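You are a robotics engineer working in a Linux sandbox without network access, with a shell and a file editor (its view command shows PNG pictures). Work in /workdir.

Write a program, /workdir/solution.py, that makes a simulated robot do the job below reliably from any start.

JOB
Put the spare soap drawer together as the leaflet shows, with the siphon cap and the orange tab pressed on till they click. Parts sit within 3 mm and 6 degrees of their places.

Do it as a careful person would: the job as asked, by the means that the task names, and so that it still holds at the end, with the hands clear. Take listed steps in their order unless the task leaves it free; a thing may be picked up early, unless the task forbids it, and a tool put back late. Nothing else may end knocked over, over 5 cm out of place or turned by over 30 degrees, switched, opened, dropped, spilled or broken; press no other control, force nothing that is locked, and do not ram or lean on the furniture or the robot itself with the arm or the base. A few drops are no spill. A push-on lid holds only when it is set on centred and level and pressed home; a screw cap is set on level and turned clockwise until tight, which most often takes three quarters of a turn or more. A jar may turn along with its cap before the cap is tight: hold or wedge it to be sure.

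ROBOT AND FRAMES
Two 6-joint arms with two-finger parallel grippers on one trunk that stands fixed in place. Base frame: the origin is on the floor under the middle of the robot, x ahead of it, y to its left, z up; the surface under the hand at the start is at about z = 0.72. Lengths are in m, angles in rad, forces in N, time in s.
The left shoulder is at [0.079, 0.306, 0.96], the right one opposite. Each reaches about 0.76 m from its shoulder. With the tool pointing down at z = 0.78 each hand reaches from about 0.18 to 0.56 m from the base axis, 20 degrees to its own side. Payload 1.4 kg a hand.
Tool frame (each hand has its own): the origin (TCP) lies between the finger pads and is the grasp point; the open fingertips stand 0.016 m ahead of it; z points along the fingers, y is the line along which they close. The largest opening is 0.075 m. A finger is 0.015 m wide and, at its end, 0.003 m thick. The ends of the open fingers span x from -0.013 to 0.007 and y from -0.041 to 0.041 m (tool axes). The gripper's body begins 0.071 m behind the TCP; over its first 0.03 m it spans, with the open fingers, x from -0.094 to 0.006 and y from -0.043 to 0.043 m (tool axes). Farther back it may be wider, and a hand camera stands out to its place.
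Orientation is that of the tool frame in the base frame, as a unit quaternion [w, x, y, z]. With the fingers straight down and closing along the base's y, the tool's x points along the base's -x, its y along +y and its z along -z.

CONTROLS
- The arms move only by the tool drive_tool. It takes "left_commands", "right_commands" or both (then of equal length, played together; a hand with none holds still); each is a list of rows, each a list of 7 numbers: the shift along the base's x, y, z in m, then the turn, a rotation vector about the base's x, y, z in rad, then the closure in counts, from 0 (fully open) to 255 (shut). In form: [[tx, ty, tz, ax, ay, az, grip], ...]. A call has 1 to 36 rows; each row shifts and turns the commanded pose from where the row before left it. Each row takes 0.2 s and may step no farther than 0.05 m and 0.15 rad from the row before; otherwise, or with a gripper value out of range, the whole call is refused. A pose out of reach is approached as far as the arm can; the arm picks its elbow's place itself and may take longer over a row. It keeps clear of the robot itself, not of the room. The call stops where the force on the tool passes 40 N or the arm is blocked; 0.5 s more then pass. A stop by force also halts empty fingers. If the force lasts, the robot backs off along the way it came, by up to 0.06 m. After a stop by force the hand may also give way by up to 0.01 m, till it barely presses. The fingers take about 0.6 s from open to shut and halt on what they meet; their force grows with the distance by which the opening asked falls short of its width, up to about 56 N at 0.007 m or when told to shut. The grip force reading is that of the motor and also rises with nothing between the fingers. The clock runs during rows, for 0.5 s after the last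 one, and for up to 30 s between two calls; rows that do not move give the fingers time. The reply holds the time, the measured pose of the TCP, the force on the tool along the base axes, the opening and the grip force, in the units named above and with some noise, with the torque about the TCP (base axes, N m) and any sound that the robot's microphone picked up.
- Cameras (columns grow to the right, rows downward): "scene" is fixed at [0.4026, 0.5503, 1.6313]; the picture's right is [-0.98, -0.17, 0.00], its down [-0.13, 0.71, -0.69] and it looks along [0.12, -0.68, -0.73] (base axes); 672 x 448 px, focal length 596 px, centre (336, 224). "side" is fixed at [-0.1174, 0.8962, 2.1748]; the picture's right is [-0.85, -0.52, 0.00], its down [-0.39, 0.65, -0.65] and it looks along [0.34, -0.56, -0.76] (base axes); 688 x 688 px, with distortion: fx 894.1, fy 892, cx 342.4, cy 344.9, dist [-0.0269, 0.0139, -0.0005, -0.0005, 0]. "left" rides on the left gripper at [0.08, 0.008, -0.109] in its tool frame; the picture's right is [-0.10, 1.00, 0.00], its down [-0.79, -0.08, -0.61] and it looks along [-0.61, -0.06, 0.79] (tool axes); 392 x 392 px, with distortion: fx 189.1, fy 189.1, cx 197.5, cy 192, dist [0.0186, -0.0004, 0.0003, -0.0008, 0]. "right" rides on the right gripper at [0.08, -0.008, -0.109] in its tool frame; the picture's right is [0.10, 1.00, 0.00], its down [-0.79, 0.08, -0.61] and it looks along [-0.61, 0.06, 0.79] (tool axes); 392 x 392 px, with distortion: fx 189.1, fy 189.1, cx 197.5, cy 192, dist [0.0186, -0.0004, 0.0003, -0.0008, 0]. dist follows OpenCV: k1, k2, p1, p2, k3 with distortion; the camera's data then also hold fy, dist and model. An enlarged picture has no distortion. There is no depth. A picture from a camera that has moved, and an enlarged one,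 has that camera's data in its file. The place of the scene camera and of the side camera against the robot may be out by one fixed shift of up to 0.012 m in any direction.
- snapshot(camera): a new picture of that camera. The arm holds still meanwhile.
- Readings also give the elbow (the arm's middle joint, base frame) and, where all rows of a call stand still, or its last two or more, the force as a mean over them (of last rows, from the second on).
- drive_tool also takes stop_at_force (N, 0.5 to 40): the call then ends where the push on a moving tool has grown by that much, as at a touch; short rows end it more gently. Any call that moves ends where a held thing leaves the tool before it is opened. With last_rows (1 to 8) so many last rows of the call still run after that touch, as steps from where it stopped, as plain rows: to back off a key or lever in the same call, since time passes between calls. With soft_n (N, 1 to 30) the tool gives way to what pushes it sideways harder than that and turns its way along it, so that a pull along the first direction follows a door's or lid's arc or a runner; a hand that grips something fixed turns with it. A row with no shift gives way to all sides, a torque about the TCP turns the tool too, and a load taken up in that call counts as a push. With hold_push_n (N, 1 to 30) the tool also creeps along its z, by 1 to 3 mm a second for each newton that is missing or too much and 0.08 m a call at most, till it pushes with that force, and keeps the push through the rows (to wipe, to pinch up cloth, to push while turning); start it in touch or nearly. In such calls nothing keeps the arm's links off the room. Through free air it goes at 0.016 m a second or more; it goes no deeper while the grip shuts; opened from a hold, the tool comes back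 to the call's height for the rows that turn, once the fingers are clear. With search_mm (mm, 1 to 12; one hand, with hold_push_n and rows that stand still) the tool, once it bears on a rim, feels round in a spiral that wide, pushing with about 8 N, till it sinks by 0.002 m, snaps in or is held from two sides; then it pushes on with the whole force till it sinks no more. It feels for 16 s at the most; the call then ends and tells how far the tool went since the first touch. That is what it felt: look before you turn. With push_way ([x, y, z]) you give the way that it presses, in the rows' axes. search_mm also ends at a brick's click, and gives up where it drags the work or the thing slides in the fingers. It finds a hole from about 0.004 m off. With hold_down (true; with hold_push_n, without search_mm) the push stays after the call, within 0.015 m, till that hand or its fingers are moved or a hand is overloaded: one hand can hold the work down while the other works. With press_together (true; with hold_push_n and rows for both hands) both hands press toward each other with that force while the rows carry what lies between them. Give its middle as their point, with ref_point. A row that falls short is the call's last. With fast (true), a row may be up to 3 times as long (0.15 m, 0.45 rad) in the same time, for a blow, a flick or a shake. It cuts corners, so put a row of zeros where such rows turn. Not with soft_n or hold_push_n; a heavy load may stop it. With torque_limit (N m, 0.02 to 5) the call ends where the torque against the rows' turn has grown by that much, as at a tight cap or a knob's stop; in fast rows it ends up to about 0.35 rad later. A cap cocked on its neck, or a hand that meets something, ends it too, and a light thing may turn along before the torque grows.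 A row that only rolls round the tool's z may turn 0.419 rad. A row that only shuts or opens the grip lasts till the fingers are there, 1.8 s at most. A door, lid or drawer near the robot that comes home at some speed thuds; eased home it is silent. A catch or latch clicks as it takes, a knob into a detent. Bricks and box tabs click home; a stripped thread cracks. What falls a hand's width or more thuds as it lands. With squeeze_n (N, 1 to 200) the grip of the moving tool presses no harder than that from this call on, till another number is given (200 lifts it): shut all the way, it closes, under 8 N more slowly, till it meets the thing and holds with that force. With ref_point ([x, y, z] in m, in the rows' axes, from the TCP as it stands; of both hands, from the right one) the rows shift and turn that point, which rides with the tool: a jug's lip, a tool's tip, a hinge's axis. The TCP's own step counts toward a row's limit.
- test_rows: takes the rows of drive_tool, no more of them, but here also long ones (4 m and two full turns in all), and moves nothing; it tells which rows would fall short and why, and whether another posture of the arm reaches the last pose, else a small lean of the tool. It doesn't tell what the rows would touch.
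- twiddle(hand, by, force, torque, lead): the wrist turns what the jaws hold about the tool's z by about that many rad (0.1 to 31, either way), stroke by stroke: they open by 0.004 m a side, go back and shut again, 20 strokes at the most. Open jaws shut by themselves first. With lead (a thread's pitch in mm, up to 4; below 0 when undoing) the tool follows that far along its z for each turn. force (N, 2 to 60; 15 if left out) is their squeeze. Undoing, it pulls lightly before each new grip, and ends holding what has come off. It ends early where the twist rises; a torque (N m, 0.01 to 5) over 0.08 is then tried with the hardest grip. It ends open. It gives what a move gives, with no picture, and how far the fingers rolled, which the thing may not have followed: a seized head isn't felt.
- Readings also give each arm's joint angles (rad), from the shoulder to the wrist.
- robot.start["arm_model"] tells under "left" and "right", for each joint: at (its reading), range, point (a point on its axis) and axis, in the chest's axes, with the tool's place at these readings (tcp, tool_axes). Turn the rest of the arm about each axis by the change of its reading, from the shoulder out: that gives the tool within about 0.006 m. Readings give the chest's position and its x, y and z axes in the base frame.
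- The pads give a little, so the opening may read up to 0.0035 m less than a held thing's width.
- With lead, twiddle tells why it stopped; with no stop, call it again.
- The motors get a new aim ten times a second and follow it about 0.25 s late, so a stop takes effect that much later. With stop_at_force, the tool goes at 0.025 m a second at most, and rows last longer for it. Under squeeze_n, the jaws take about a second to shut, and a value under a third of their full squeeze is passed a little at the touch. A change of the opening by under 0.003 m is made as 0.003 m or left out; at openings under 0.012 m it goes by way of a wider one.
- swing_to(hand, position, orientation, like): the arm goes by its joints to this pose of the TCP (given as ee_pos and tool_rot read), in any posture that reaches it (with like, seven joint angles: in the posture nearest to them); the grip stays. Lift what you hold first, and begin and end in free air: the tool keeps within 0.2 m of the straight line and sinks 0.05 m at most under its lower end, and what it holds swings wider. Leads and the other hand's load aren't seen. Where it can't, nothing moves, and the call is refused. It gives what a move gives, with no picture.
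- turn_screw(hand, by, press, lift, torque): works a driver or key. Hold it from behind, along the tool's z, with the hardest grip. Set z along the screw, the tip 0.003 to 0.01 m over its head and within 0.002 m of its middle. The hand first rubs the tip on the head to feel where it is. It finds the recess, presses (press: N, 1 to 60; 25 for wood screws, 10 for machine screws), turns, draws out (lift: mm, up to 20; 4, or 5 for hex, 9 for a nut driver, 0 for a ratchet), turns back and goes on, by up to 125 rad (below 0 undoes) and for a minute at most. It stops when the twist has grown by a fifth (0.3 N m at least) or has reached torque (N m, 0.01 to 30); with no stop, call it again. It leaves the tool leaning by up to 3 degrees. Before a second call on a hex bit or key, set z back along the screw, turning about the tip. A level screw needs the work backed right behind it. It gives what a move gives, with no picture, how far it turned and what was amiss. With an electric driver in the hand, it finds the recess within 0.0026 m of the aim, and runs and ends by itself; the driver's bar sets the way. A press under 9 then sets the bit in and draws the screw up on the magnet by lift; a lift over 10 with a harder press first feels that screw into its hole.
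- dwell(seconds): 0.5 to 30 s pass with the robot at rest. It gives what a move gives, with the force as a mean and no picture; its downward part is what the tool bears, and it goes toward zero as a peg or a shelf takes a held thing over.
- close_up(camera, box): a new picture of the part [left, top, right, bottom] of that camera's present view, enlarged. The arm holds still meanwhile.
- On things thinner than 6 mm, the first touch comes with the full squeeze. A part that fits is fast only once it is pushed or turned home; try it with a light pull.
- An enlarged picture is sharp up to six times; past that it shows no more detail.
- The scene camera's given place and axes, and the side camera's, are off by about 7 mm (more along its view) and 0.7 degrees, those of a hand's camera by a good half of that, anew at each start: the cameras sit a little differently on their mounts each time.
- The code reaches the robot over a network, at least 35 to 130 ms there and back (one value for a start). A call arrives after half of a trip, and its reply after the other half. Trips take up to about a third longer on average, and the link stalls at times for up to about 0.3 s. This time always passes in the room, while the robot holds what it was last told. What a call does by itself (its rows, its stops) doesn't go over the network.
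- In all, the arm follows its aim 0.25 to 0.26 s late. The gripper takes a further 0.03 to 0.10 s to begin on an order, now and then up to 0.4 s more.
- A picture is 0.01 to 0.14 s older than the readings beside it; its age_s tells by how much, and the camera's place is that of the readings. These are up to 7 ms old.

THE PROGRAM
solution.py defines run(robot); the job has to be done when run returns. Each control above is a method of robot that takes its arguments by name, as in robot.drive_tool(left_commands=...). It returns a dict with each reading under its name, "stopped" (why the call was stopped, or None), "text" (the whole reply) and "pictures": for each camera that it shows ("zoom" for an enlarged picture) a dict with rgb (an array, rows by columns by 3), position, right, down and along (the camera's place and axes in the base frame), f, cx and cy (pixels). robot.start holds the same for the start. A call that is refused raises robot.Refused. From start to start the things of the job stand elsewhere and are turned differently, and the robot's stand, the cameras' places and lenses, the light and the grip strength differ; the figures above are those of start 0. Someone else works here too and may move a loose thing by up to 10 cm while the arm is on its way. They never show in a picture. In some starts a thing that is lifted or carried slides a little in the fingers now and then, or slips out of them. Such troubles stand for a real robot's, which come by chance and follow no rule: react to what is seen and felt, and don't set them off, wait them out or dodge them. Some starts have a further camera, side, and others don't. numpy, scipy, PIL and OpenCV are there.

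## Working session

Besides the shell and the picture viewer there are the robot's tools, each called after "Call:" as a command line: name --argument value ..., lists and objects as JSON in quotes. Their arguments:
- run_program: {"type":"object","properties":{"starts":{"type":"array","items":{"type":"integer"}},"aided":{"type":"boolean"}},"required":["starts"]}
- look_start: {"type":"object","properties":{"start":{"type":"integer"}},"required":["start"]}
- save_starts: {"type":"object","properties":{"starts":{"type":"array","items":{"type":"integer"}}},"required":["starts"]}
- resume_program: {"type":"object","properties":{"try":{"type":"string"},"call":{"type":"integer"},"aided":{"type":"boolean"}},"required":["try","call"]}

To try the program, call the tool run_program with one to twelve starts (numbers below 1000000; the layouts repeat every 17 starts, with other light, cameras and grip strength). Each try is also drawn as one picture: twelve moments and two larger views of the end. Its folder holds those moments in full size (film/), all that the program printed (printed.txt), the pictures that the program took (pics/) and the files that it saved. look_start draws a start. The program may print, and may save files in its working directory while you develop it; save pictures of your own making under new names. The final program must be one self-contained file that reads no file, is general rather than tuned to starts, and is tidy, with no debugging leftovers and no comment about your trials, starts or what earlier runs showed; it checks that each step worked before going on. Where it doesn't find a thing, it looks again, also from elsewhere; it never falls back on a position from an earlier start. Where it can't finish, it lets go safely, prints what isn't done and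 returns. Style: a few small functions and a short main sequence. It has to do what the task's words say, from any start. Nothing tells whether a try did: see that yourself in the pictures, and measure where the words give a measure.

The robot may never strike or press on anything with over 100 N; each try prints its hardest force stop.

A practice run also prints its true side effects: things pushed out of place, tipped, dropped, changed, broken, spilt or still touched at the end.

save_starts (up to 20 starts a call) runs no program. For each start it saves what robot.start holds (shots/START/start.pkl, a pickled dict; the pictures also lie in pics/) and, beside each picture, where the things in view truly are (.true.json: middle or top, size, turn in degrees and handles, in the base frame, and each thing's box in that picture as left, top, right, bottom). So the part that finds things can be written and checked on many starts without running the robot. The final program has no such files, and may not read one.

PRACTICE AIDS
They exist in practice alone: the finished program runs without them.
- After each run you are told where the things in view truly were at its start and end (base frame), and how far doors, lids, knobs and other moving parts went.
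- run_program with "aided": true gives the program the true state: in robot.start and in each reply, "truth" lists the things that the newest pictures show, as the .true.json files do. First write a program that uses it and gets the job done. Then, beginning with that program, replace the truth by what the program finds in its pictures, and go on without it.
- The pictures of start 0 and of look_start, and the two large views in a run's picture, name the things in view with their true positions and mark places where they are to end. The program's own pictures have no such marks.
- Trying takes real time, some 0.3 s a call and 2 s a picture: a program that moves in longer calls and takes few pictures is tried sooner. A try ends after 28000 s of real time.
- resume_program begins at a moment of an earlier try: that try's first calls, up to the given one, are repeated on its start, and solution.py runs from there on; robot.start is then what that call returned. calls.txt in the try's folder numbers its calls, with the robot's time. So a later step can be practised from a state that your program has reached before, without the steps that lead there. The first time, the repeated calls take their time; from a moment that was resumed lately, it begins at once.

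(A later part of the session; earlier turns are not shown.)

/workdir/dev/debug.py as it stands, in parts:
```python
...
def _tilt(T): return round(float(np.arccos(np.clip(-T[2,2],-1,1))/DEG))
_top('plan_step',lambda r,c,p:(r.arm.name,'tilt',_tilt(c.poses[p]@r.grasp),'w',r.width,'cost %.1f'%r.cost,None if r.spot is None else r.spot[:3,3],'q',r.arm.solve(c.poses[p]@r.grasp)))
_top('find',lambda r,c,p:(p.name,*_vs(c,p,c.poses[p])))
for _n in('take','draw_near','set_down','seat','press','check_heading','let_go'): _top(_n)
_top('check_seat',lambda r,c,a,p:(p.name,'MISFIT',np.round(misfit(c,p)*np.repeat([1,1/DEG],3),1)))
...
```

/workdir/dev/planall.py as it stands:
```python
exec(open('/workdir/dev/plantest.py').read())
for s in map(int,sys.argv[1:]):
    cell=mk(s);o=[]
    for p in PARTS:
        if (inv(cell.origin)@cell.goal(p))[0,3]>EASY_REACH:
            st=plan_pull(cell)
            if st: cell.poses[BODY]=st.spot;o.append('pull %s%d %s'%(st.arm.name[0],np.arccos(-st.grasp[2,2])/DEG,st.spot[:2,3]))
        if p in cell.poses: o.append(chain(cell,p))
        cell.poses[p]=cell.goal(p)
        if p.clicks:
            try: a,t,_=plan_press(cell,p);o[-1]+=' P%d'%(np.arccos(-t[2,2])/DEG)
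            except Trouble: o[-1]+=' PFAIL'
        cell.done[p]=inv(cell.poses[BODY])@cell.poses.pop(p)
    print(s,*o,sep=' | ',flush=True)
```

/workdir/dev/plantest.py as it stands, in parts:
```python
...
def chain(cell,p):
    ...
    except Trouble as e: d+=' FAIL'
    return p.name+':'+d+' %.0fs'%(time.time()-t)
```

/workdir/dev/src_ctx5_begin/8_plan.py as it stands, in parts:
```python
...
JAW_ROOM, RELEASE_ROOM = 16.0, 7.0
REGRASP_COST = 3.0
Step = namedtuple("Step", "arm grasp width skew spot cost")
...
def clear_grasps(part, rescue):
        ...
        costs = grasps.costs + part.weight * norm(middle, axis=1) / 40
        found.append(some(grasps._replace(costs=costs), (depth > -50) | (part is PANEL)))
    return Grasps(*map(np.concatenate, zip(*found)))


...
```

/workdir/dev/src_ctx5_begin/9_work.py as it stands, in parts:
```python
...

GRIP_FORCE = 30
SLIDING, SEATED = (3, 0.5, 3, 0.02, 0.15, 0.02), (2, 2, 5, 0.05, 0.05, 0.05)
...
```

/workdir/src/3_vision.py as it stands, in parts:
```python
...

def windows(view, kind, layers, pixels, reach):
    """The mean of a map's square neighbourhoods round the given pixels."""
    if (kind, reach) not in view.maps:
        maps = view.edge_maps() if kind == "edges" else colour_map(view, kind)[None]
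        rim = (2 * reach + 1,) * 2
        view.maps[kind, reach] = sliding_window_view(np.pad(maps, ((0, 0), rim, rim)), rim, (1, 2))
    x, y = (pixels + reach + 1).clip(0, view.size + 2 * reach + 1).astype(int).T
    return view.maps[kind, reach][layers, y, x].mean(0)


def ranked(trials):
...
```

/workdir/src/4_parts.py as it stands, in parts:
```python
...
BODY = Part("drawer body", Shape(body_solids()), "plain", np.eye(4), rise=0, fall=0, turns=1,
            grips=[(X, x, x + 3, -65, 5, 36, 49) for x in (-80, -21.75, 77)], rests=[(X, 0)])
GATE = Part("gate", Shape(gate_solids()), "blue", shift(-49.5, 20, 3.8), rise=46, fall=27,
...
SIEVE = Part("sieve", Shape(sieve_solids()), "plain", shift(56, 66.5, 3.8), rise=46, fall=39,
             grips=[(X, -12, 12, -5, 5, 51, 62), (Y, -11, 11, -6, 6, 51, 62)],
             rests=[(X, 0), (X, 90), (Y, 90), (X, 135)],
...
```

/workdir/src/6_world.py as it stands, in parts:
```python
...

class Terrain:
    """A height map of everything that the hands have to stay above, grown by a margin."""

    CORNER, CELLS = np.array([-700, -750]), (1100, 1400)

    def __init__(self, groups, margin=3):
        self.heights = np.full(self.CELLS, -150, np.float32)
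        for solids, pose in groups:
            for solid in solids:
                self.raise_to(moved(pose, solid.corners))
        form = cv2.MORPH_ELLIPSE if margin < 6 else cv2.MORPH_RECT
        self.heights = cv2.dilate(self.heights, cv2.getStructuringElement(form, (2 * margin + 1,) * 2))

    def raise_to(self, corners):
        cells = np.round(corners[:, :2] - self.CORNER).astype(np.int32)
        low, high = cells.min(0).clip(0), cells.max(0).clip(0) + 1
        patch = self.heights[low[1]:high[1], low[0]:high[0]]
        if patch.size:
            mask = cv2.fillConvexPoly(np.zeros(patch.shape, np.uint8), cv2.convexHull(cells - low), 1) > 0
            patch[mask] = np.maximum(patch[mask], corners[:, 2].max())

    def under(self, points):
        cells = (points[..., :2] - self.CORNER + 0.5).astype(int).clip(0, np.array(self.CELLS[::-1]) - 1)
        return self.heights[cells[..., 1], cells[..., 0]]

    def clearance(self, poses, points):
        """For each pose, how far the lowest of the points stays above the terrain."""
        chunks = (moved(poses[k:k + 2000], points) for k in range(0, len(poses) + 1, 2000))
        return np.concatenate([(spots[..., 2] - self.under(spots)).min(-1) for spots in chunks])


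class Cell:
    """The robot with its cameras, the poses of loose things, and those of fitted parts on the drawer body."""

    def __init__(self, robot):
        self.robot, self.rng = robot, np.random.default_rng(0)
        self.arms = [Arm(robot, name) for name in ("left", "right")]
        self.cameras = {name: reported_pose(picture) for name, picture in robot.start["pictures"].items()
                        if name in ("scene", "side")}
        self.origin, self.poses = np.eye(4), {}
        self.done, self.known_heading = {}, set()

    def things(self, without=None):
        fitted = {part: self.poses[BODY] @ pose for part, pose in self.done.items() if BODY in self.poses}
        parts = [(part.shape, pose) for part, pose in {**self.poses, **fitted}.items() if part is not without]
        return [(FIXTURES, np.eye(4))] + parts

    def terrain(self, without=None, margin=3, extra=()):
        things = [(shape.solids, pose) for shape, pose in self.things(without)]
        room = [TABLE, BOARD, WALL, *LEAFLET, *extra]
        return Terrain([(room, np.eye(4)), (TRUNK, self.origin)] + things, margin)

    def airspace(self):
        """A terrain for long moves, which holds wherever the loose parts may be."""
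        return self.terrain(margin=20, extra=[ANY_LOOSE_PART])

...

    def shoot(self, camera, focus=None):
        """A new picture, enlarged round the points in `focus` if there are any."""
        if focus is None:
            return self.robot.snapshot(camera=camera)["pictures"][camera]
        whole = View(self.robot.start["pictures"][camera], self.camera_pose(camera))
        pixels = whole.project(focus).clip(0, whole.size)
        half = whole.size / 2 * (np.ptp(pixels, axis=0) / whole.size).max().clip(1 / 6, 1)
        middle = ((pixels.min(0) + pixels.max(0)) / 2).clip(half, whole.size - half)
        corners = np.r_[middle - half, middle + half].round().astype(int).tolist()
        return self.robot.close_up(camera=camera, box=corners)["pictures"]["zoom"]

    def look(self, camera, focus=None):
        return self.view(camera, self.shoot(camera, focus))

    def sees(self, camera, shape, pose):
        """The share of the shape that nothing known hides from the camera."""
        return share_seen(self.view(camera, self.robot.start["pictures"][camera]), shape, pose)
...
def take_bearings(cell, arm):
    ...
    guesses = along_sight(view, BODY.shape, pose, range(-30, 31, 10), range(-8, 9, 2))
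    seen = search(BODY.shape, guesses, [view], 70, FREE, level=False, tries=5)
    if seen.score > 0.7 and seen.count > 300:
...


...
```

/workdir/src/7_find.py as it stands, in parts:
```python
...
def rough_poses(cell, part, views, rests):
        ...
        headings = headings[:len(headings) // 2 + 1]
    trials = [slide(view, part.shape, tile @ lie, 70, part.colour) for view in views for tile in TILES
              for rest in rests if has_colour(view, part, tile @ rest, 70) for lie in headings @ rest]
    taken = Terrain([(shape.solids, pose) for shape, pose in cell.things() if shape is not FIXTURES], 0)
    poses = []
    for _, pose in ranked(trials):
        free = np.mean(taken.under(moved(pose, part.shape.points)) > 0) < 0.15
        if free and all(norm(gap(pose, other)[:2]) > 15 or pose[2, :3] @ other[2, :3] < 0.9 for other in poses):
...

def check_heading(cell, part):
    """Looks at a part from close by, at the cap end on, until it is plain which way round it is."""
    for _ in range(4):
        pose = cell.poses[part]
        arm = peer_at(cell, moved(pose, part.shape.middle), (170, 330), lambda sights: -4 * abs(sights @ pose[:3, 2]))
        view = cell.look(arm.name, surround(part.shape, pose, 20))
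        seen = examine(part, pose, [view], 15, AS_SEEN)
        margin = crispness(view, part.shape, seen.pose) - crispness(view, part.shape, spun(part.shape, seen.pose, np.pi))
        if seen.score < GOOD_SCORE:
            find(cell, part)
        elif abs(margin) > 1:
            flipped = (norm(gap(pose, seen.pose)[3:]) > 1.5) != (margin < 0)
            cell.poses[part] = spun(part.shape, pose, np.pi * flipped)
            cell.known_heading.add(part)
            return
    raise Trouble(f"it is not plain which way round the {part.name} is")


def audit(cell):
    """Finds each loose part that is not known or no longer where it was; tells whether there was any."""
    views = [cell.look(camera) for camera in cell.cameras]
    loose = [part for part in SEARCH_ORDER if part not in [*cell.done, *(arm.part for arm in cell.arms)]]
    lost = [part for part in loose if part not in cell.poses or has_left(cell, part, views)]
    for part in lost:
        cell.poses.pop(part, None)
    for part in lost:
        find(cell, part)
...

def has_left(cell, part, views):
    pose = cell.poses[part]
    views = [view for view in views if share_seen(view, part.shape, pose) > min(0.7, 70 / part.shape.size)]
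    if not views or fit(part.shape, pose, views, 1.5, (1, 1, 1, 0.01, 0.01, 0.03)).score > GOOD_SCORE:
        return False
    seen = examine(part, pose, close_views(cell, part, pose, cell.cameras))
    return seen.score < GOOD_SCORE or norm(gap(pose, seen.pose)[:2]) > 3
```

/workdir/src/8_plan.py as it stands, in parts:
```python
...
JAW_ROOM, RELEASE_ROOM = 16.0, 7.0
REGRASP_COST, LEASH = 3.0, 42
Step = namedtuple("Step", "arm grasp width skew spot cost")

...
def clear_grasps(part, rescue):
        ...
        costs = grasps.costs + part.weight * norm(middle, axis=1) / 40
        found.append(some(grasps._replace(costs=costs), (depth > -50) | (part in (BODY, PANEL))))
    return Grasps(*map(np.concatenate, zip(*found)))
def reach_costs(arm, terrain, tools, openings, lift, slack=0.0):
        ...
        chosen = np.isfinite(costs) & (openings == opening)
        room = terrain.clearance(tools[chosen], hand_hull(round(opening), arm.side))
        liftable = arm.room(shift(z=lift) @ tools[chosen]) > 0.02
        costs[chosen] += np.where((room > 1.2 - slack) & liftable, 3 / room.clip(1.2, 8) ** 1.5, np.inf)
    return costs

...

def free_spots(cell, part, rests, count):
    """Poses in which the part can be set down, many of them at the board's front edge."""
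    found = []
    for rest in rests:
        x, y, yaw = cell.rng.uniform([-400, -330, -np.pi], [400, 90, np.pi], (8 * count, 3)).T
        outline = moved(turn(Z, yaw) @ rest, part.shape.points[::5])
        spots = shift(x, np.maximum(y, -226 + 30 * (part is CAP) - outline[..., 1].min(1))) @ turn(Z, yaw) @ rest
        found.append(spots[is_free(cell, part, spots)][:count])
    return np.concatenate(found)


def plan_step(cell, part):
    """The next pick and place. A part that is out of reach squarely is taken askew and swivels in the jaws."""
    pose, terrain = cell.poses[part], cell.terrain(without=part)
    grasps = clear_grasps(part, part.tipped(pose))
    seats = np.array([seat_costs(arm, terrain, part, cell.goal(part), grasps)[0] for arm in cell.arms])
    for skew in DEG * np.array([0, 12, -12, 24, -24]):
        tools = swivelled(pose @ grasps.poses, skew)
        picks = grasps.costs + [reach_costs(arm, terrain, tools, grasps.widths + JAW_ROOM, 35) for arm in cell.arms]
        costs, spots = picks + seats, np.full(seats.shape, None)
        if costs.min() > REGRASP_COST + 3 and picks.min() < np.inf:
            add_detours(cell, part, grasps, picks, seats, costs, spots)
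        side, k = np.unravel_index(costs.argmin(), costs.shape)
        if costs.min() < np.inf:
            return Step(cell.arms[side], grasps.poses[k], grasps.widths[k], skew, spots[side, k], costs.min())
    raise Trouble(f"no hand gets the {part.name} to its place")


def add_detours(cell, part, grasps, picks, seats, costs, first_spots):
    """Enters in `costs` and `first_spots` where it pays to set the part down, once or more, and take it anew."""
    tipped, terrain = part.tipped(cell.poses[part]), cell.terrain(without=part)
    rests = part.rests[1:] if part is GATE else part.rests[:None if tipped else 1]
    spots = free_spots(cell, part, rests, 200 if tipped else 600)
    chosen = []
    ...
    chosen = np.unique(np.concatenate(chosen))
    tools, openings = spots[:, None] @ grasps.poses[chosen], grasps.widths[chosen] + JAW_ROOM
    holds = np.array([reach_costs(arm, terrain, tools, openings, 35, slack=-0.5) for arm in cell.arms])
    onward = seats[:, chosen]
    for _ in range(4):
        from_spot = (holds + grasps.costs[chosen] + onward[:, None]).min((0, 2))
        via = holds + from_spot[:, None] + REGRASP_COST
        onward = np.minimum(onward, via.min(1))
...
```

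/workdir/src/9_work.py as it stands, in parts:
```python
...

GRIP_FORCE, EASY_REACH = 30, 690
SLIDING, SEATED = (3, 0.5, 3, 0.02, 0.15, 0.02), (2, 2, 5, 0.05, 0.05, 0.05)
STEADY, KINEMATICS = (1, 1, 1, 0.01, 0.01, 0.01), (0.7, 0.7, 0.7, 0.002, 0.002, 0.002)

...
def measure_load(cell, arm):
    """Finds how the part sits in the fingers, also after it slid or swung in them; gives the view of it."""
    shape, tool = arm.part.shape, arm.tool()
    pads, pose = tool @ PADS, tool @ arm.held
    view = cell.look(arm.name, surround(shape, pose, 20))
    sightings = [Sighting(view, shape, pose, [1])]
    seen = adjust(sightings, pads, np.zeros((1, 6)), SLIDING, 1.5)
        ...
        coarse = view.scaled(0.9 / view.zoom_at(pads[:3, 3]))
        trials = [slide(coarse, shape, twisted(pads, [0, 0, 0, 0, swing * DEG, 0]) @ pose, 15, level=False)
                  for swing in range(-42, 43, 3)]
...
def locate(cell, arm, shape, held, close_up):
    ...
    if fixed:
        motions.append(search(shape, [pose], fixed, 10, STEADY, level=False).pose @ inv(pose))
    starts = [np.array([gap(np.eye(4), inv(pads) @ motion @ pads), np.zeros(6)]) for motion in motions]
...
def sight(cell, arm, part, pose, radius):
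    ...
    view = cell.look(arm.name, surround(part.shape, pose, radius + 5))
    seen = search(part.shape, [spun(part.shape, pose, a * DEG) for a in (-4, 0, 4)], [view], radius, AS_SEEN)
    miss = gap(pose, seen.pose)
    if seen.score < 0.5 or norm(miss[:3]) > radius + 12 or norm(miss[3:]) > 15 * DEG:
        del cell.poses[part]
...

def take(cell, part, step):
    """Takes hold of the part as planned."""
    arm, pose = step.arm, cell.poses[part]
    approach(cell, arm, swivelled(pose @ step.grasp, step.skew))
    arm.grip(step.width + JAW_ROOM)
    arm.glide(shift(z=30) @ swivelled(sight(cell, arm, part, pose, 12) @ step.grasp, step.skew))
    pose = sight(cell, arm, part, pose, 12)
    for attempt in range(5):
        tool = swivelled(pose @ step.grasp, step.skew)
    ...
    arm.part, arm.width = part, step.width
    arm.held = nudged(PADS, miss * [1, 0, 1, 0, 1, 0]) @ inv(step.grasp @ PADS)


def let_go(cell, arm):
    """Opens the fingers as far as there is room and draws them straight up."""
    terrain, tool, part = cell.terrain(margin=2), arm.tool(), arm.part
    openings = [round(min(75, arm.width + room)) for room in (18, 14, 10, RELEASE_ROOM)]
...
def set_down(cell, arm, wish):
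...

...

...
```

```bash
cd /workdir && python3 - <<'E'
exec(open('dev/ed.py').read())
# ---- vision
fn('3','slide','''
def slide(view, shape, pose, radius, way, colour=None):
    """Slides the outline over the picture: "level", "across" the sight or "round" the camera; gives score and pose."""
    eye, middle = view.pose[:3, 3], moved(pose, shape.middle)
    points, ways, inner = shape.outline(moved(inv(pose), eye), len(shape.points) // 300 + 1)
    reach = int(radius * view.zoom_at(middle)) + 1
    pixels = view.project(moved(pose, points))
    run = view.project(moved(pose, points + ways)) - pixels
    bins = np.round(np.arctan2(run[:, 0], -run[:, 1]) * 8 / np.pi).astype(int) % 8
    scores = windows(view, "edges", bins, pixels, reach)
    if colour:
        scores = scores * windows(view, colour, 0, view.project(moved(pose, inner[::3])), reach)
    row, column = np.unravel_index(scores.argmax(), scores.shape)
    place, target = middle, view.project(middle)[0] + [column - reach, row - reach]
    plane = AXES[:2] if way == "level" and unit(eye - middle)[2] > 0.3 else view.pose[:3, :2].T
    for _ in range(3):
        here, *beside = view.project([place, *(place + plane)])
        place = place + np.linalg.lstsq(np.transpose(beside - here), target - here)[0] @ plane
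    swing = twisted(shift(*eye), np.r_[0, 0, 0, np.cross(unit(middle - eye), unit(place - eye))])
    return scores.max(), (swing if way == "round" else shift(*(place - middle))) @ pose
''')
fn('3','windows','''
def windows(view, kind, layers, pixels, reach):
    """The mean of a map's square neighbourhoods round the given pixels."""
    rim = 64 * (reach // 32 + 1)
    if (kind, rim) not in view.maps:
        maps = view.edge_maps() if kind == "edges" else colour_map(view, kind)[None]
        view.maps[kind, rim] = np.pad(maps, ((0, 0), (rim, rim), (rim, rim)))
    x, y = (pixels.clip(-reach - 1, view.size + reach) + rim - reach).astype(int).T
    return sliding_window_view(view.maps[kind, rim], (2 * reach + 1,) * 2, (1, 2))[layers, y, x].mean(0)
''')
fn('3','search','''
def search(shape, guesses, views, radius, spread, way="level", tries=4):
    """Slides each guess over the first view, fits the most promising to all views and gives the best."""
    first, likeliest = views[0], guesses[len(guesses) // 2]
    coarse = first.scaled(0.9 / first.zoom_at(moved(likeliest, shape.middle)))
    trials = ranked(slide(coarse, shape, guess, radius, way) for guess in guesses)
    starts = [likeliest] + [pose for _, pose in trials[:tries]]
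    best = max((fit(shape, pose, views, np.clip(shape.size / 50, 2.0, 4.5), spread) for pose in starts), key=evidence)
    return refine(shape, best.pose, views, spread)
''')
sub('7','70, part.colour)','70, "level", part.colour)')
sub('6','level=False','way="round"');sub('9','15, level=False)','15, "round")');sub('9','10, STEADY, level=False)','10, STEADY, "across")');sub('9','level=False','way="round"')
# ---- world
fn('6','shoot','''
    def shoot(self, camera, focus=None):
        """A new picture, enlarged round the points in `focus` if there are any."""
        if focus is None:
            reply = self.robot.snapshot(camera=camera)
        else:
            whole = View(self.robot.start["pictures"][camera], self.camera_pose(camera))
            pixels = whole.project(focus).clip(0, whole.size)
            half = whole.size / 2 * (np.ptp(pixels, axis=0) / whole.size).max().clip(1 / 6, 1)
            middle = ((pixels.min(0) + pixels.max(0)) / 2).clip(half, whole.size - half)
            corners = np.r_[middle - half, middle + half].round().astype(int).tolist()
            reply = self.robot.close_up(camera=camera, box=corners)
        for arm in self.arms:
            arm.read(reply)
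        return reply["pictures"][camera if focus is None else "zoom"]
''')
s=open('src/6_world.py').read();a=s.index('class Terrain');b=s.index('class Cell')
s=s[:a]+'''class Terrain:
    """A height map of everything that the hands have to stay above."""

    CORNER, CELLS = np.array([-700, -750]), (1100, 1400)

    def __init__(self, groups):
        self.heights, self.grown = np.full(self.CELLS, -150, np.float32), {}
        for solids, pose in groups:
            for solid in solids:
                self.raise_to(moved(pose, solid.corners))

    def raise_to(self, corners):
        cells = np.round(corners[:, :2] - self.CORNER).astype(np.int32)
        low, high = cells.min(0).clip(0), cells.max(0).clip(0) + 1
        patch = self.heights[low[1]:high[1], low[0]:high[0]]
        if patch.size:
            mask = cv2.fillConvexPoly(np.zeros(patch.shape, np.uint8), cv2.convexHull(cells - low), 1) > 0
            patch[mask] = np.maximum(patch[mask], corners[:, 2].max())

    def under(self, points, margin):
        """The greatest height within a margin round each point."""
        if margin not in self.grown:
            form = cv2.getStructuringElement(cv2.MORPH_ELLIPSE if margin < 9 else cv2.MORPH_RECT, (2 * margin + 1,) * 2)
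            self.grown[margin] = cv2.dilate(self.heights, form)
        cells = (points[..., :2] - self.CORNER + 0.5).astype(int).clip(0, np.array(self.CELLS[::-1]) - 1)
        return self.grown[margin][cells[..., 1], cells[..., 0]]

    def clearance(self, poses, points, margin=20):
        """For each pose, how far the lowest of the points stays above the terrain."""
        chunks = (moved(poses[k:k + 500], points) for k in range(0, len(poses) + 1, 500))
        return np.concatenate([(spots[..., 2] - self.under(spots, margin)).min(-1) for spots in chunks])

    def tightness(self, poses, points, slack):
        """A cost for how near the points come to the terrain, from above and from the side."""
        room = self.clearance(poses, points, 0)
        costs = np.where(room > 1.2 - slack, 3 / room.clip(1.2, 8) ** 1.5, np.inf)
        near = np.flatnonzero(costs < np.inf)
        for margin, cost in ((7, 0.5), (3, 2), (2, 2), (1, 2)):
            near = near[self.clearance(poses[near], points, margin) < -slack]
            costs[near] += cost
        return costs


'''+s[b:];open('src/6_world.py','w').write(s)
sub('6','def terrain(self, without=None, margin=3, extra=()):','def terrain(self, *without, extra=()):')
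sub('6','self.things(without)]','self.things(*without)]');sub('6','+ things, margin)','+ things)');sub('6','self.terrain(margin=20, extra','self.terrain(extra')
sub('6','def things(self, without=None):','def things(self, *without):');sub('6','if part is not without]','if part not in without]')
# ---- find
sub('7','if shape is not FIXTURES], 0)','if shape is not FIXTURES])');sub('7','part.shape.points)) > 0)','part.shape.points), 0) > 0)')
fn('7','check_heading','''
def check_heading(cell, part):
    """Looks at a part from close by, at the cap end on, until it is plain which way round it is."""
    belief = 0
    for _ in range(6):
        pose = cell.poses[part]
        arm = peer_at(cell, moved(pose, part.shape.middle), (170, 330), lambda sights: -4 * abs(sights @ pose[:3, 2]))
        view = cell.look(arm.name, surround(part.shape, pose, 20))
        seen = examine(part, pose, [view], 15, AS_SEEN)
        if seen.score < GOOD_SCORE:
            find(cell, part)
            belief = 0
            continue
        alike = headed_like(part, seen.pose, pose)
        belief += crispness(view, part.shape, alike) - crispness(view, part.shape, spun(part.shape, alike, np.pi))
        if abs(belief) > 1.2:
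            cell.poses[part] = spun(part.shape, pose, np.pi * (belief < 0))
            cell.known_heading.add(part)
            return
    raise Trouble(f"it is not plain which way round the {part.name} is")


def headed_like(part, pose, model):
    """The pose, turned half round if it is then more like the model."""
    return spun(part.shape, pose, np.pi * (norm(gap(pose, model)[3:]) > np.pi / 2))
''')
fn('7','has_left','''
def has_left(cell, part, views):
    """Whether the part has left its spot; if it has barely shifted, its pose is brought up to date."""
    pose = cell.poses[part]
    views = [view for view in views if share_seen(view, part.shape, pose) > min(0.7, 70 / part.shape.size)]
    if not views or fit(part.shape, pose, views, 1.5, (1, 1, 1, 0.01, 0.01, 0.03)).score > GOOD_SCORE:
        return False
    seen = examine(part, pose, close_views(cell, part, pose, cell.cameras))
    cell.poses[part] = headed_like(part, seen.pose, pose)
    return seen.score < GOOD_SCORE or norm(gap(pose, cell.poses[part]) * [1, 1, 1, 30, 30, 30]) > 6
''')
# ---- parts
sub('4','''            grips=[(X, x, x + 3, -65, 5, 36, 49) for x in (-80, -21.75, 77)], rests=[(X, 0)])''','''            grips=[], rests=[(X, 0)])''')
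sub('4','''grips=[(X, -12, 12, -5, 5, 51, 62), (Y, -11, 11, -6, 6, 51, 62)],''','''grips=[(X, -12, 12, -5, 5, 51, 62), (Y, -11, 11, -6, 6, 51, 62), (X, -20.4, 20.4, -24, 24, 30, 43)],''')
# ---- plan
sub('8','REGRASP_COST, LEASH = 3.0, 42','REGRASP_COST = 3.0');sub('8','(part in (BODY, PANEL))','(part is PANEL)')
sub('8','"arm grasp width skew spot cost"','"part arm grasp width skew spot cost"')
fn('8','plan_pull','@@');sub('8','\n\n@@\n','')
sub('8','''        room = terrain.clearance(tools[chosen], hand_hull(round(opening), arm.side))
        liftable = arm.room(shift(z=lift) @ tools[chosen]) > 0.02
        costs[chosen] += np.where((room > 1.2 - slack) & liftable, 3 / room.clip(1.2, 8) ** 1.5, np.inf)
''','''        tightness = terrain.tightness(tools[chosen], hand_hull(round(opening), arm.side), slack)
        costs[chosen] += np.where(arm.room(shift(z=lift) @ tools[chosen]) > 0.02, tightness, np.inf)
''')
fn('8','is_free','''
def spot_costs(cell, part, spots):
    """How badly each pose suits for setting the part down: inf unless it is on the board with room around it."""
    terrain, points = cell.terrain(part), moved(spots, part.shape.points[::9])
    foot = moved(spots, part.shape.corners)[..., 2].min(1)
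    free = (terrain.under(points, 1).min(1) == 0) & (terrain.under(points, 16).max(1) == 0) & (abs(foot) < 0.1)
    brink = (abs(points[..., :2] - [0, -60]) - [320, 70]).max((1, 2)).clip(0) / 100
    return np.where(free, brink + 0.5 * (terrain.under(points, 70).max(1) > 20), np.inf)
''')
fn('8','free_spots','''
def free_spots(cell, part, rests, count):
    """Poses in which the part can be set down, many of them at the board's front edge."""
    found = []
    for rest in rests:
        x, y, yaw = cell.rng.uniform([-400, -280, -np.pi], [400, 90, np.pi], (8 * count, 3)).T
        outline = moved(turn(Z, yaw) @ rest, part.shape.corners)
        spots = shift(x, np.maximum(y, -226 + 30 * (part is CAP) - outline[..., 1].min(1))) @ turn(Z, yaw) @ rest
        found.append(spots[spot_costs(cell, part, spots) < np.inf][:count])
    return np.concatenate(found)


def pick_costs(cell, part, grasps, skew=0.0, without=None):
    """For each arm and grasp, how awkward it is to take the part; more so where the hand's camera misses it."""
    pose, terrain = cell.poses[part], cell.terrain(part, without)
    tools, middle, costs = swivelled(pose @ grasps.poses, skew), moved(pose, part.shape.middle), []
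    for arm in cell.arms:
        sight = np.linspace((tools @ arm.mount)[:, :3, 3], middle, 24)[:-2]
        blind = (sight[..., 2] < terrain.under(sight, 1)).any(0)
        costs.append(grasps.costs + reach_costs(arm, terrain, tools, grasps.widths + JAW_ROOM, 35) + 3 * blind)
    return np.array(costs)


def sure_seat_costs(cell, arm, part, grasps):
    """Seat costs that also count how it would go if the part swung a little in the jaws."""
    terrain, goal = cell.terrain(part), cell.goal(part)
    costs = seat_costs(arm, terrain, part, goal, grasps)[0]
    able = some(grasps, costs < np.inf)
    for swing in (-5 * DEG, 5 * DEG):
        swung = able._replace(poses=able.poses @ twisted(PADS, [0, 0, 0, 0, swing, 0]))
        costs[costs < np.inf] += 1.5 * (seat_costs(arm, terrain, part, goal, swung, 3)[0] > 7)
    return costs
''')
fn('8','plan_step','''
def plan_clearing(cell, part):
    """The step that takes a neighbour away if the part is much harder to get at for it."""
    grasps = clear_grasps(part, part.tipped(cell.poses[part]))
    cost = min(pick_costs(cell, part, grasps).min(), 99)
    for other, pose in cell.poses.items():
        if cost > 4 and other not in (part, BODY) and pick_costs(cell, part, grasps, 0, other).min() < cost - 2.5:
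            holds = clear_grasps(other, other.tipped(pose))
            costs = pick_costs(cell, other, holds)
            side, k = np.unravel_index(costs.argmin(), costs.shape)
            if costs.min() < 6:
                return Step(other, cell.arms[side], holds.poses[k], holds.widths[k], 0, shift(z=50) @ pose, 0)


def plan_step(cell, part):
    """The next pick and place. A part that is out of reach squarely is taken askew and swivels in the jaws."""
    grasps = clear_grasps(part, part.tipped(cell.poses[part]))
    seats = np.array([sure_seat_costs(cell, arm, part, grasps) for arm in cell.arms])
    for skew in DEG * np.array([0, 12, -12, 24, -24]):
        picks = pick_costs(cell, part, grasps, skew)
        costs, spots = picks + seats, np.full(seats.shape, None)
        if costs.min() > picks.min() + seats.min() + REGRASP_COST:
            add_detours(cell, part, grasps, picks, seats, costs, spots)
        side, k = np.unravel_index(costs.argmin(), costs.shape)
        if costs.min() < np.inf:
            return Step(part, cell.arms[side], grasps.poses[k], grasps.widths[k], skew, spots[side, k], costs.min())
    raise Trouble(f"no hand gets the {part.name} to its place")
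''')
sub('8','cell.terrain(without=part)','cell.terrain(part)',0)
sub('8','''    tools, openings = spots[:, None] @ grasps.poses[chosen], grasps.widths[chosen] + JAW_ROOM
    holds = np.array([reach_costs(arm, terrain, tools, openings, 35, slack=-0.5) for arm in cell.arms])
    onward = seats[:, chosen]
''','''    poses, openings = grasps.poses[chosen], grasps.widths[chosen] + JAW_ROOM
    holds = np.array([np.vstack([reach_costs(arm, terrain, batch[:, None] @ poses, openings, 35, slack=-0.5)
                                 for batch in np.array_split(spots, 30)]) for arm in cell.arms])
    onward, stops = seats[:, chosen], REGRASP_COST + spot_costs(cell, part, spots)
''')
sub('8','via = holds + from_spot[:, None] + REGRASP_COST','via = holds + (from_spot + stops)[:, None]')
# ---- work
sub('9','GRIP_FORCE, EASY_REACH = 30, 690','GRIP_FORCE = 30')
sub('9','SLIDING, SEATED = (3, 0.5, 3, 0.02, 0.15, 0.02), (2, 2, 5, 0.05, 0.05, 0.05)','SLIDING, SEATED = (3, 0.5, 3, 0.02, 0.15, 0.02), (2, 2, 5, 0.05, 0.05, 0.05)\nSTANDING = (4, 4, 4, 0.008, 0.008, 0.05)')
fn('9','draw_near','@@');sub('9','@@\n\n\n','')
sub('9','''    if (inv(cell.origin) @ cell.goal(part))[0, 3] > EASY_REACH:
        draw_near(cell)
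''','')
sub('9','''    step = plan_step(cell, part)
    take(cell, part, step)
    step.arm.glide(shift(z=25) @ step.arm.tool(), 4, free=False)
    measure_load(cell, step.arm)
''','''    step = plan_clearing(cell, part) or plan_step(cell, part)
    pick(cell, step)
''')
sub('9','''def take(cell, part, step):
    """Takes hold of the part as planned."""
    arm, pose = step.arm, cell.poses[part]
    approach(cell, arm, swivelled(pose @ step.grasp, step.skew))
    arm.grip(step.width + JAW_ROOM)
    arm.glide(shift(z=30) @ swivelled(sight(cell, arm, part, pose, 12) @ step.grasp, step.skew))
    pose = sight(cell, arm, part, pose, 12)
''','''def pick(cell, step):
    """Takes hold of a part as planned and lifts it."""
    arm, part = step.arm, step.part
    approach(cell, arm, swivelled(cell.poses[part] @ step.grasp, step.skew))
    arm.grip(step.width + JAW_ROOM)
    pose = sight(cell, arm, part, cell.poses[part], 12)
    arm.glide(shift(z=30) @ swivelled(pose @ step.grasp, step.skew))
    pose = sight(cell, arm, part, pose, 10)
''')
sub('9','''@ inv(step.grasp @ PADS)
''','''@ inv(step.grasp @ PADS)
    arm.glide(shift(z=25) @ arm.tool(), 4, free=False)
    measure_load(cell, arm)
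''')
sub('9','[view], radius, AS_SEEN)','[view], radius,\n                  STANDING, "across")');sub('9','radius + 12','radius + 6')
sub('9','''    shape, tool = arm.part.shape, arm.tool()
    pads, pose = tool @ PADS, tool @ arm.held
    view = cell.look(arm.name, surround(shape, pose, 20))
''','''    shape = arm.part.shape
    view = cell.look(arm.name, surround(shape, arm.tool() @ arm.held, 20))
    tool, pads, pose = arm.tool(), arm.tool() @ PADS, arm.tool() @ arm.held
    if share_seen(View(view.picture, view.pose, cell.things()), shape, pose) < 0.5:
        return view
''')
sub('9','cell.terrain(margin=2)','cell.terrain()');sub('9','hand_hull(opening, arm.side))[0]','hand_hull(opening, arm.side), 2)[0]')
sub('9','''    costs += np.where(is_free(cell, part, spots), 30 * (1 - spots[:, 2, :3] @ wish[2, :3]), np.inf)
''','''    costs += 4 * spot_costs(cell, part, spots) + 30 * (1 - spots[:, 2, :3] @ wish[2, :3])
''')
sub('dev/debug.py',"('take','draw_near','set_down'","('pick','set_down'")
open('dev/planall.py','w').write('''exec(open('/workdir/dev/plantest.py').read())
import resource
for s in map(int,sys.argv[1:]):
    cell=mk(s);o=[]
    for p in PARTS:
        st=plan_clearing(cell,p)
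        if st:
            sp=free_spots(cell,st.part,st.part.rests[:1],400);c=reach_costs(st.arm,cell.terrain(st.part),sp@st.grasp,st.width+7,25,3)+4*spot_costs(cell,st.part,sp)
            cell.poses[st.part]=sp[c.argmin()];o.append('CLEAR '+st.part.name)
        o.append(chain(cell,p))
        cell.poses[p]=cell.goal(p)
        if p.clicks:
            try: a,t,_=plan_press(cell,p);o[-1]+=' P%d'%(np.arccos(-t[2,2])/DEG)
            except Trouble: o[-1]+=' PFAIL'
        cell.done[p]=inv(cell.poses[BODY])@cell.poses.pop(p)
    print(s,*o,sep='|',flush=True)
print(resource.getrusage(0).ru_maxrss//1024,'MB')
''')
sub('dev/plantest.py',"return p.name+':'+d+' %.0fs'%(time.time()-t)","return p.name[:3]+':'+d+(' %.0fs'%(time.time()-t))*(time.time()-t>9)")
E
cat > dev/pa.sh <<'E'
cd /workdir; export OMP_NUM_THREADS=1 OPENBLAS_NUM_THREADS=1
(python3 dev/planall.py 1 13 0 2 3 4 6 7 8 > /tmp/a.txt 2>&1 &  python3 dev/planall.py 5 14 9 10 11 12 15 16 > /tmp/b.txt 2>&1; wait); cat /tmp/a.txt /tmp/b.txt
E
bash dev/pa.sh
```

```text
1|gat:l59 c2.4 f0|sie:r59>r62 c10.0 f39|cup:r54 c2.5 f9|cap:r23 c4.6 f15 P38|gri:r57 c2.0 f0|tab: FAIL P61|pan:l51 c3.1 f0
13|gat:r48 c4.7 f0|sie:r48 c2.5 f0|cup:l59 c2.6 f9|cap:r48 c6.5 f18 9s P20|gri:r30 c1.7 f0|tab:r50 c2.8 f3 P34|pan:l72 c3.9 f0
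0|gat:r36 c2.2 f0|sie:r41 c2.2 f0|cup:r21 c2.1 f12|cap:r8>r23 c4.2 f18 16s P9|gri:r18 c1.5 f0|tab:r36 c2.5 f0 P24|pan:l57>r42 c3.0 f0
2|gat:r50 c2.2 f0|sie:l59 c5.4 f33|cup:r23 c2.2 f12|cap:r0>r23 c4.2 f18 24s P12|gri:r23 c1.6 f0|tab:r42 c2.8 f0 P27|pan:r57 c3.2 f0
3|gat:l27 c1.3 f0|sie:l0>r41 c2.2 f0|cup:r17 c2.4 f9|cap:r21 c4.9 f18 14s P6|gri:r17 c1.5 f0|tab:r35 c2.5 f0 P20|pan:l5 c2.5 f0
4|gat:l23 c1.3 f0|sie:l41 c4.6 f27|cup:r44 c2.4 f9|cap:r36>r35 c4.4 f9 30s P2|gri:r41 c1.9 f0|tab:l30 c2.4 f0 P16|pan:l2 c2.4 f0
6|gat:r32 c2.0 f3|sie:r41 c2.2 f0|cup:r12 c2.0 f9|cap:r23 c4.2 f18 15s P2|gri:r8 c1.5 f0|tab:r42 c2.8 f0 P15|pan:l8 c6.3 f0
7|gat:l36 c2.0 f3|sie:l57 c4.6 f27|cup:r44 c2.4 f9|cap:l39 c5.4 f6 11s P20|gri:l30 c1.7 f0|tab:r17>l50 c2.8 f3 P34|pan:l11 c6.1 f0
8|gat:r50 c2.2 f0|sie:l36>r48 c2.5 f0|cup:r0>r30 c2.2 f9|cap:r0>r23 c4.2 f18 22s P17|gri:r27 c1.6 f0|tab:r48 c2.7 f3 P32|pan:l48>r17 c2.6 f0
499 MB
5|gat:l65 c3.0 f0|sie:r65 c8.8 f30|cup:l65 c3.4 f9|cap:r54S>r23 c4.5 f12 18s P34|gri:r41 c1.9 f0|tab:r29>r57 c11.6 f3 P57|pan:l51 c3.1 f0
14|gat:r50 c2.2 f0|sie:r50 c2.5 f0|cup:r30 c2.2 f9|cap:r23>r23 c4.4 f18 15s P20|gri:r30 c1.7 f0|tab:r48 c2.6 f3 P36|pan:l2>r48 c3.0 f0
9|gat:l32 c2.0 f3|sie:r48 c2.5 f0|cup:r5>r36 c2.3 f12|CLEAR panel|cap:l0>l35 c4.2 f12 22s P14|gri:r32 c1.7 f0|tab:l41 c2.6 f0 P31|pan:l11 c2.7 f0
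10|gat:l32 c2.0 f3|sie:l50 c3.1 f0|cup:r0>r14 c2.0 f9|cap:r14>r23 c4.2 f18 29s P3|gri:r15 c1.6 f0|tab:r30 c2.4 f0 P16|pan:l6 c2.6 f0
11|gat:r50 c2.2 f0|CLEAR panel|sie:l50>r41 c2.2 f0|cup:r23 c2.2 f12|cap:r53 c5.7 f18 9s P12|gri:r23 c1.6 f0|tab:r41 c2.6 f0 P28|pan:r39 c2.9 f0
12|gat:l35 c1.5 f0|sie:l50 c2.5 f0|cup:r11>r30 c2.2 f9|cap:r20 c4.4 f18 12s P9|gri:r26 c1.6 f0|tab:r0>l36 c2.5 f0 P24|pan:l5 c2.5 f0
15|gat:l15 c1.2 f0|sie:l48 c2.3 f0|cup:r29 c2.2 f9|cap:r21 c4.7 f18 14s P2|gri:r27 c2.1 f0|tab:l41 c2.6 f0 P14|pan:l2 c2.4 f0
16|gat:l24 c1.6 f0|sie:l44 c2.4 f0|cup:r30 c2.2 f9|cap:r2>r23 c4.2 f18 25s P7|gri:r27 c1.7 f0|tab:r0>l36 c2.5 f0 P21|pan:l5 c3.9 f0
470 MB
```

```bash
cd /workdir && cat > dev/t1.py <<'E'
exec(open('/workdir/dev/plantest.py').read())
for s in (1,5):
  cell=mk(s)
  for p in PARTS[:5]: cell.done[p]=cell.goal(p);cell.poses.pop(p)
  ter=cell.terrain(TAB)
  for th in range(48,86,4):
    o=[]
    for py in (58,52,47,43,39):
      T=shift(6.5,py,60)@turn(X,th*DEG)@TOOL_DOWN@inv(PADS)
      a=max(cell.arms,key=lambda a:a.room(T)-norm(forward(a.solve(T))[:3,3]-(inv(a.base)@T)[:3,3]))
      short=norm(forward(a.solve(T))[:3,3]-(inv(a.base)@T)[:3,3])
      H=moved(T,hand_hull(35,a.side));c=H[:,2]-ter.under(H,0);k=c.argmin()
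      o.append('%s %5.2f/%2.0f c%3.0f@%d,%d'%(a.name[0],a.room(T),short,c[k],*hand_hull(35,a.side)[k,[0,2]]))
    print(s,th,*o,sep=' | ')
E
python3 dev/t1.py; ls runs/021_start5/film | head -20
```

```text
1 | 48 | l -0.18/62 c  2@5,15 | l -0.18/57 c  2@5,15 | l -0.18/53 c  2@5,15 | l -0.18/49 c  2@5,15 | l -0.18/46 c  2@5,15
1 | 52 | l -0.18/49 c  2@5,15 | l -0.18/44 c  2@5,15 | l -0.18/40 c  2@5,15 | l -0.18/36 c  2@5,15 | l -0.18/33 c  2@5,15
1 | 56 | l -0.18/37 c -4@90,-101 | l -0.18/32 c -4@90,-101 | l -0.18/28 c -4@90,-101 | l -0.18/25 c  2@5,15 | l -0.18/21 c  2@5,15
1 | 60 | l -0.18/26 c-14@97,-111 | l -0.18/21 c-14@90,-101 | l -0.18/17 c-14@90,-101 | l -0.18/14 c  2@5,15 | l -0.18/10 c  2@5,15
1 | 64 | l -0.18/16 c-26@98,-111 | l -0.18/11 c-23@90,-101 | l -0.18/ 7 c-23@90,-101 | l -0.18/ 4 c-22@89,-101 | l -0.18/ 1 c  2@5,15
1 | 68 | l -0.18/ 8 c-36@98,-111 | l -0.18/ 3 c-33@90,-101 | l -0.05/ 0 c-33@90,-101 | l  0.08/ 0 c-33@90,-101 | l  0.17/ 0 c -7@65,-107
1 | 72 | l -0.18/ 1 c-53@88,-101 | l  0.07/ 0 c-47@98,-111 | l  0.17/ 0 c-42@90,-101 | l  0.24/ 0 c-42@90,-101 | l  0.30/ 0 c-42@90,-101
1 | 76 | l  0.08/ 0 c-65@90,-101 | l  0.20/ 0 c-57@98,-111 | l  0.28/ 0 c-57@98,-111 | l  0.33/ 0 c-52@90,-101 | l  0.38/ 0 c-52@90,-101
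1 | 80 | l  0.17/ 0 c-74@90,-101 | l  0.27/ 0 c-74@90,-101 | l  0.33/ 0 c-66@98,-111 | l  0.38/ 0 c-66@98,-111 | l  0.42/ 0 c-60@90,-101
1 | 84 | l  0.21/ 0 c-89@98,-111 | l  0.29/ 0 c-82@106,-121 | l  0.36/ 0 c-82@106,-121 | l  0.40/ 0 c-76@98,-111 | l  0.44/ 0 c-76@98,-111
5 | 48 | r -0.18/38 c  2@5,15 | r -0.18/32 c  2@5,15 | r -0.18/27 c  2@5,15 | r -0.18/24 c  2@5,15 | r -0.18/20 c  2@5,15
5 | 52 | r -0.18/24 c  2@5,15 | r -0.18/19 c  2@5,15 | r -0.18/14 c  2@5,15 | r -0.18/10 c  2@5,15 | r -0.18/ 6 c  2@5,15
5 | 56 | r -0.18/12 c -4@90,-101 | r -0.18/ 6 c -4@90,-101 | r -0.18/ 1 c -4@90,-101 | r  0.04/ 0 c  2@5,15 | r  0.15/ 0 c  2@5,15
5 | 60 | r -0.14/ 0 c-14@97,-111 | r  0.13/ 0 c-14@90,-101 | r  0.23/ 0 c-14@90,-101 | r  0.30/ 0 c  2@5,15 | r  0.36/ 0 c  2@5,15
5 | 64 | r  0.22/ 0 c-26@98,-111 | r  0.32/ 0 c-23@90,-101 | r  0.40/ 0 c-23@90,-101 | r  0.45/ 0 c-22@89,-101 | r  0.49/ 0 c  2@5,15
5 | 68 | r  0.37/ 0 c-36@98,-111 | r  0.45/ 0 c-33@90,-101 | r  0.51/ 0 c-33@90,-101 | r  0.55/ 0 c-33@90,-101 | r  0.59/ 0 c -7@65,-107
5 | 72 | r  0.47/ 0 c-53@88,-101 | r  0.53/ 0 c-47@98,-111 | r  0.59/ 0 c-42@90,-101 | r  0.63/ 0 c-42@90,-101 | r  0.66/ 0 c-42@90,-101
5 | 76 | r  0.53/ 0 c-65@90,-101 | r  0.59/ 0 c-57@98,-111 | r  0.64/ 0 c-57@98,-111 | r  0.68/ 0 c-52@90,-101 | r  0.71/ 0 c-52@90,-101
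5 | 80 | r  0.57/ 0 c-74@90,-101 | r  0.63/ 0 c-74@90,-101 | r  0.67/ 0 c-66@98,-111 | r  0.68/ 0 c-66@98,-111 | r  0.70/ 0 c-60@90,-101
5 | 84 | r  0.59/ 0 c-89@98,-111 | r  0.62/ 0 c-82@106,-121 | r  0.64/ 0 c-82@106,-121 | r  0.65/ 0 c-76@98,-111 | r  0.67/ 0 c-76@98,-111
00_0s.png
01_76s.png
02_151s.png
03_230s.png
04_341s.png
05_454s.png
06_582s.png
07_716s.png
08_830s.png
09_1004s.png
10_1109s.png
11_1267s.png
```

```bash
cd /workdir && python3 - <<'E'
exec(open('dev/ed.py').read())
sub('4','grips=[], rests=[(X, 0)])','grips=[(Y, -42, 42, -95, -75, 37, 49)], rests=[(X, 0)], weight=1.0)')
sub('8','(part is PANEL)','(part in (BODY, PANEL))')
sub('8','REGRASP_COST = 3.0','REGRASP_COST, AWKWARD = 3.0, 4.0')
fn('8','plan_clearing','''
def plan_move(cell, part, pose):
    """The step that takes a part in the easiest way that also suits this pose for it, if there is one."""
    grasps = clear_grasps(part, part.tipped(cell.poses[part]))
    costs = pick_costs(cell, part, grasps) + [arm.strain(pose @ grasps.poses) for arm in cell.arms]
    side, k = np.unravel_index(costs.argmin(), costs.shape)
    if costs.min() < np.inf:
        return Step(part, cell.arms[side], grasps.poses[k], grasps.widths[k], 0, pose, costs.min())


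def plan_pull(cell, part):
    """If the part's place is hard to reach, the step that draws the drawer body nearer or frees its way."""
    grasps, goal, body = clear_grasps(part, False), cell.goal(part), cell.poses[BODY]
    if (body[1, 3] < -45 or (inv(cell.origin) @ goal)[0, 3] < 690 or
            any((grasps.costs + seat_costs(arm, cell.terrain(part), part, goal, grasps)[0]).min() < AWKWARD
                for arm in cell.arms)):
        return None
    way = shift(y=np.arange(-20, -66 - body[1, 3], -5)) @ body
    for other, pose in cell.poses.items():
        if other is not BODY:
            way = way[Terrain([(other.shape.solids, pose)]).clearance(way, BODY.shape.points, 7) > 0]
            if len(way) == 0:
                return plan_move(cell, other, shift(z=30) @ pose)
    return plan_move(cell, BODY, way[-1])


def plan_clearing(cell, part):
    """The step that takes a neighbour away if the part is much harder to get at for it."""
    grasps = clear_grasps(part, part.tipped(cell.poses[part]))
    cost = min(pick_costs(cell, part, grasps).min(), 99)
    for other, pose in cell.poses.items():
        if cost > AWKWARD and other not in (part, BODY) and pick_costs(cell, part, grasps, 0, other).min() < cost - 2.5:
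            return plan_move(cell, other, shift(z=30) @ pose)
''')
sub('8','''    return np.where(free, brink + 0.5 * (terrain.under(points, 70).max(1) > 20), np.inf)''','''    crowded = (terrain.under(points, 70).max(1) > 20) | (abs(points[..., 0]).min(1) < 100)
    return np.where(free, brink + 0.5 * crowded, np.inf)''')
sub('9','''def pick(cell, step):
    """Takes hold of a part as planned and lifts it."""''','''def take(cell, step):
    """Takes hold of a part as planned."""''')
sub('9','''    arm.glide(shift(z=25) @ arm.tool(), 4, free=False)
    measure_load(cell, arm)
''','')
fn('9','deliver','''
def deliver(cell, arm, spot):
    """Takes the held part to its place or, if a spot is given or the grip does not suit, to the board."""
    arm.glide(shift(z=25) @ arm.tool(), 4, free=False)
    measure_load(cell, arm)
    part, grasp = arm.part, Grasps(inv(arm.held)[None], np.array([arm.width]), 0)
    (cost,), (heading,), (fall,) = seat_costs(arm, cell.terrain(), part, cell.goal(part), grasp, slack=3)
    if spot is None and cost < np.inf:
        seat(cell, arm, cell.goal(part) @ heading, fall)
    else:
        set_down(cell, arm, arm.tool() @ arm.held if spot is None else spot)


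def drag(cell, arm, end):
    """Lifts the front of the drawer body over the low stops that it stands between, and slides it to a pose."""
    tipped = twisted(shift(y=95), [0, 0, 0, -3 * DEG, 0, 0]) @ inv(arm.held)
    try:
        tool = arm.tool() @ arm.held @ tipped
        arm.glide(tool, 2, free=False)
        arm.sink_to(tool[2, 3], 1.5)
        arm.glide(shift(y=3, z=4) @ end @ tipped, 3, free=False)
        arm.glide(shift(y=3) @ end @ inv(arm.held), 2, free=False)
    finally:
        let_go(cell, arm)
    find(cell, BODY)


def carry_out(cell, step):
    take(cell, step)
    (drag if step.part is BODY else deliver)(cell, step.arm, step.spot)
''')
sub('9','def seat(cell, arm, heading, fall):','def seat(cell, arm, goal, fall):')
sub('9','entry = shift(z=part.rise) @ cell.goal(part) @ heading','entry = goal @ shift(z=part.rise)')
sub('9','tool = shift(z=fall) @ cell.goal(part) @ heading @ inv(arm.held)','tool = goal @ shift(z=fall) @ inv(arm.held)')
sub('9','''    step = plan_clearing(cell, part) or plan_step(cell, part)
    pick(cell, step)
    deliver(cell, step.arm, step.spot)
''','''    carry_out(cell, plan_pull(cell, part) or plan_clearing(cell, part) or plan_step(cell, part))
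''')
sub('8','''    """If the part's place is hard to reach, the step that draws the drawer body nearer or frees its way."""
    grasps, goal, body = clear_grasps(part, False), cell.goal(part), cell.poses[BODY]
''','''    """Draws the drawer body nearer, way freed, if the part's place is hard to reach; and back before the panel."""
    grasps, goal, body = clear_grasps(part, False), cell.goal(part), cell.poses[BODY]
    if part is PANEL and norm(body[:2, 3]) > 18:
        return plan_move(cell, BODY, np.eye(4))
''')
sub('dev/debug.py',"('pick','set_down'","('take','drag','set_down'")
open('dev/planall.py','w').write('''exec(open('/workdir/dev/plantest.py').read())
import resource
for s in map(int,sys.argv[1:]):
    cell=mk(s);o=[]
    for p in PARTS:
        for _ in range(5):
            st=plan_pull(cell,p) or plan_clearing(cell,p)
            if not st: break
            if st.part is BODY: cell.poses[BODY]=st.spot;o.append('PULL %s%d x%d c%.1f %d'%(st.arm.name[0],np.arccos(-st.grasp[2,2])/DEG,st.grasp[0,3],st.cost,st.spot[1,3]));continue
            sp=free_spots(cell,st.part,st.part.rests[:1],400);c=reach_costs(st.arm,cell.terrain(st.part),sp@st.grasp,st.width+7,25,3)+4*spot_costs(cell,st.part,sp)
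            cell.poses[st.part]=sp[c.argmin()];o.append('CLEAR '+st.part.name)
        o.append(chain(cell,p))
        cell.poses[p]=cell.goal(p)
        if p.clicks:
            try: a,t,_=plan_press(cell,p);o[-1]+=' P%d'%(np.arccos(-t[2,2])/DEG)
            except Trouble: o[-1]+=' PFAIL'
        cell.done[p]=inv(cell.poses[BODY])@cell.poses.pop(p)
    print(s,*o,sep='|',flush=True)
''')
E
export OMP_NUM_THREADS=1; (python3 dev/planall.py 1 13 7 & python3 dev/planall.py 5 14; wait)
```

```text
1|gat:l59 c2.4 f0|PULL l51 x-48 c4.6 -25|CLEAR cup|PULL l39 x-5 c3.4 -55|sie:l27>r53 c3.5 f24|cup:r44 c2.6 f9|cap:r23 c4.1 f9 12s P26|gri:r39 c1.8 f0|tab:r54 c6.3 f3 P44|pan:l30 c2.8 f0
5|gat:l65 c3.0 f0|PULL l56 x6 c3.2 -20|sie:r57 c7.1 f30|cup:l65 c2.7 f9|cap:r54S>r23 c4.4 f18 21s P28|gri:r39 c1.8 f0|tab:r35>r53 c5.7 f3 P48|PULL l39 x-47 c7.7 0|pan:l51 c3.1 f0
13|gat:r48 c4.7 f0|sie:r48 c2.5 f0|cup:l59 c2.6 f9|cap:r48 c6.5 f18 9s P20|gri:r30 c1.7 f0|tab:r50 c2.8 f3 P34|pan:l72 c3.9 f0
14|gat:r50 c2.2 f0|sie:r50 c2.5 f0|cup:r30 c2.2 f9|cap:r23>r23 c4.4 f18 15s P20|gri:r30 c1.7 f0|tab:r48 c2.6 f3 P36|pan:l2>r48 c3.0 f0
7|gat:l36 c2.0 f3|sie:l57 c4.6 f27|cup:r44 c2.4 f9|cap:l39 c5.4 f6 11s P20|gri:l30 c1.7 f0|tab:r17>l50 c2.8 f3 P34|pan:l11 c6.1 f0
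```

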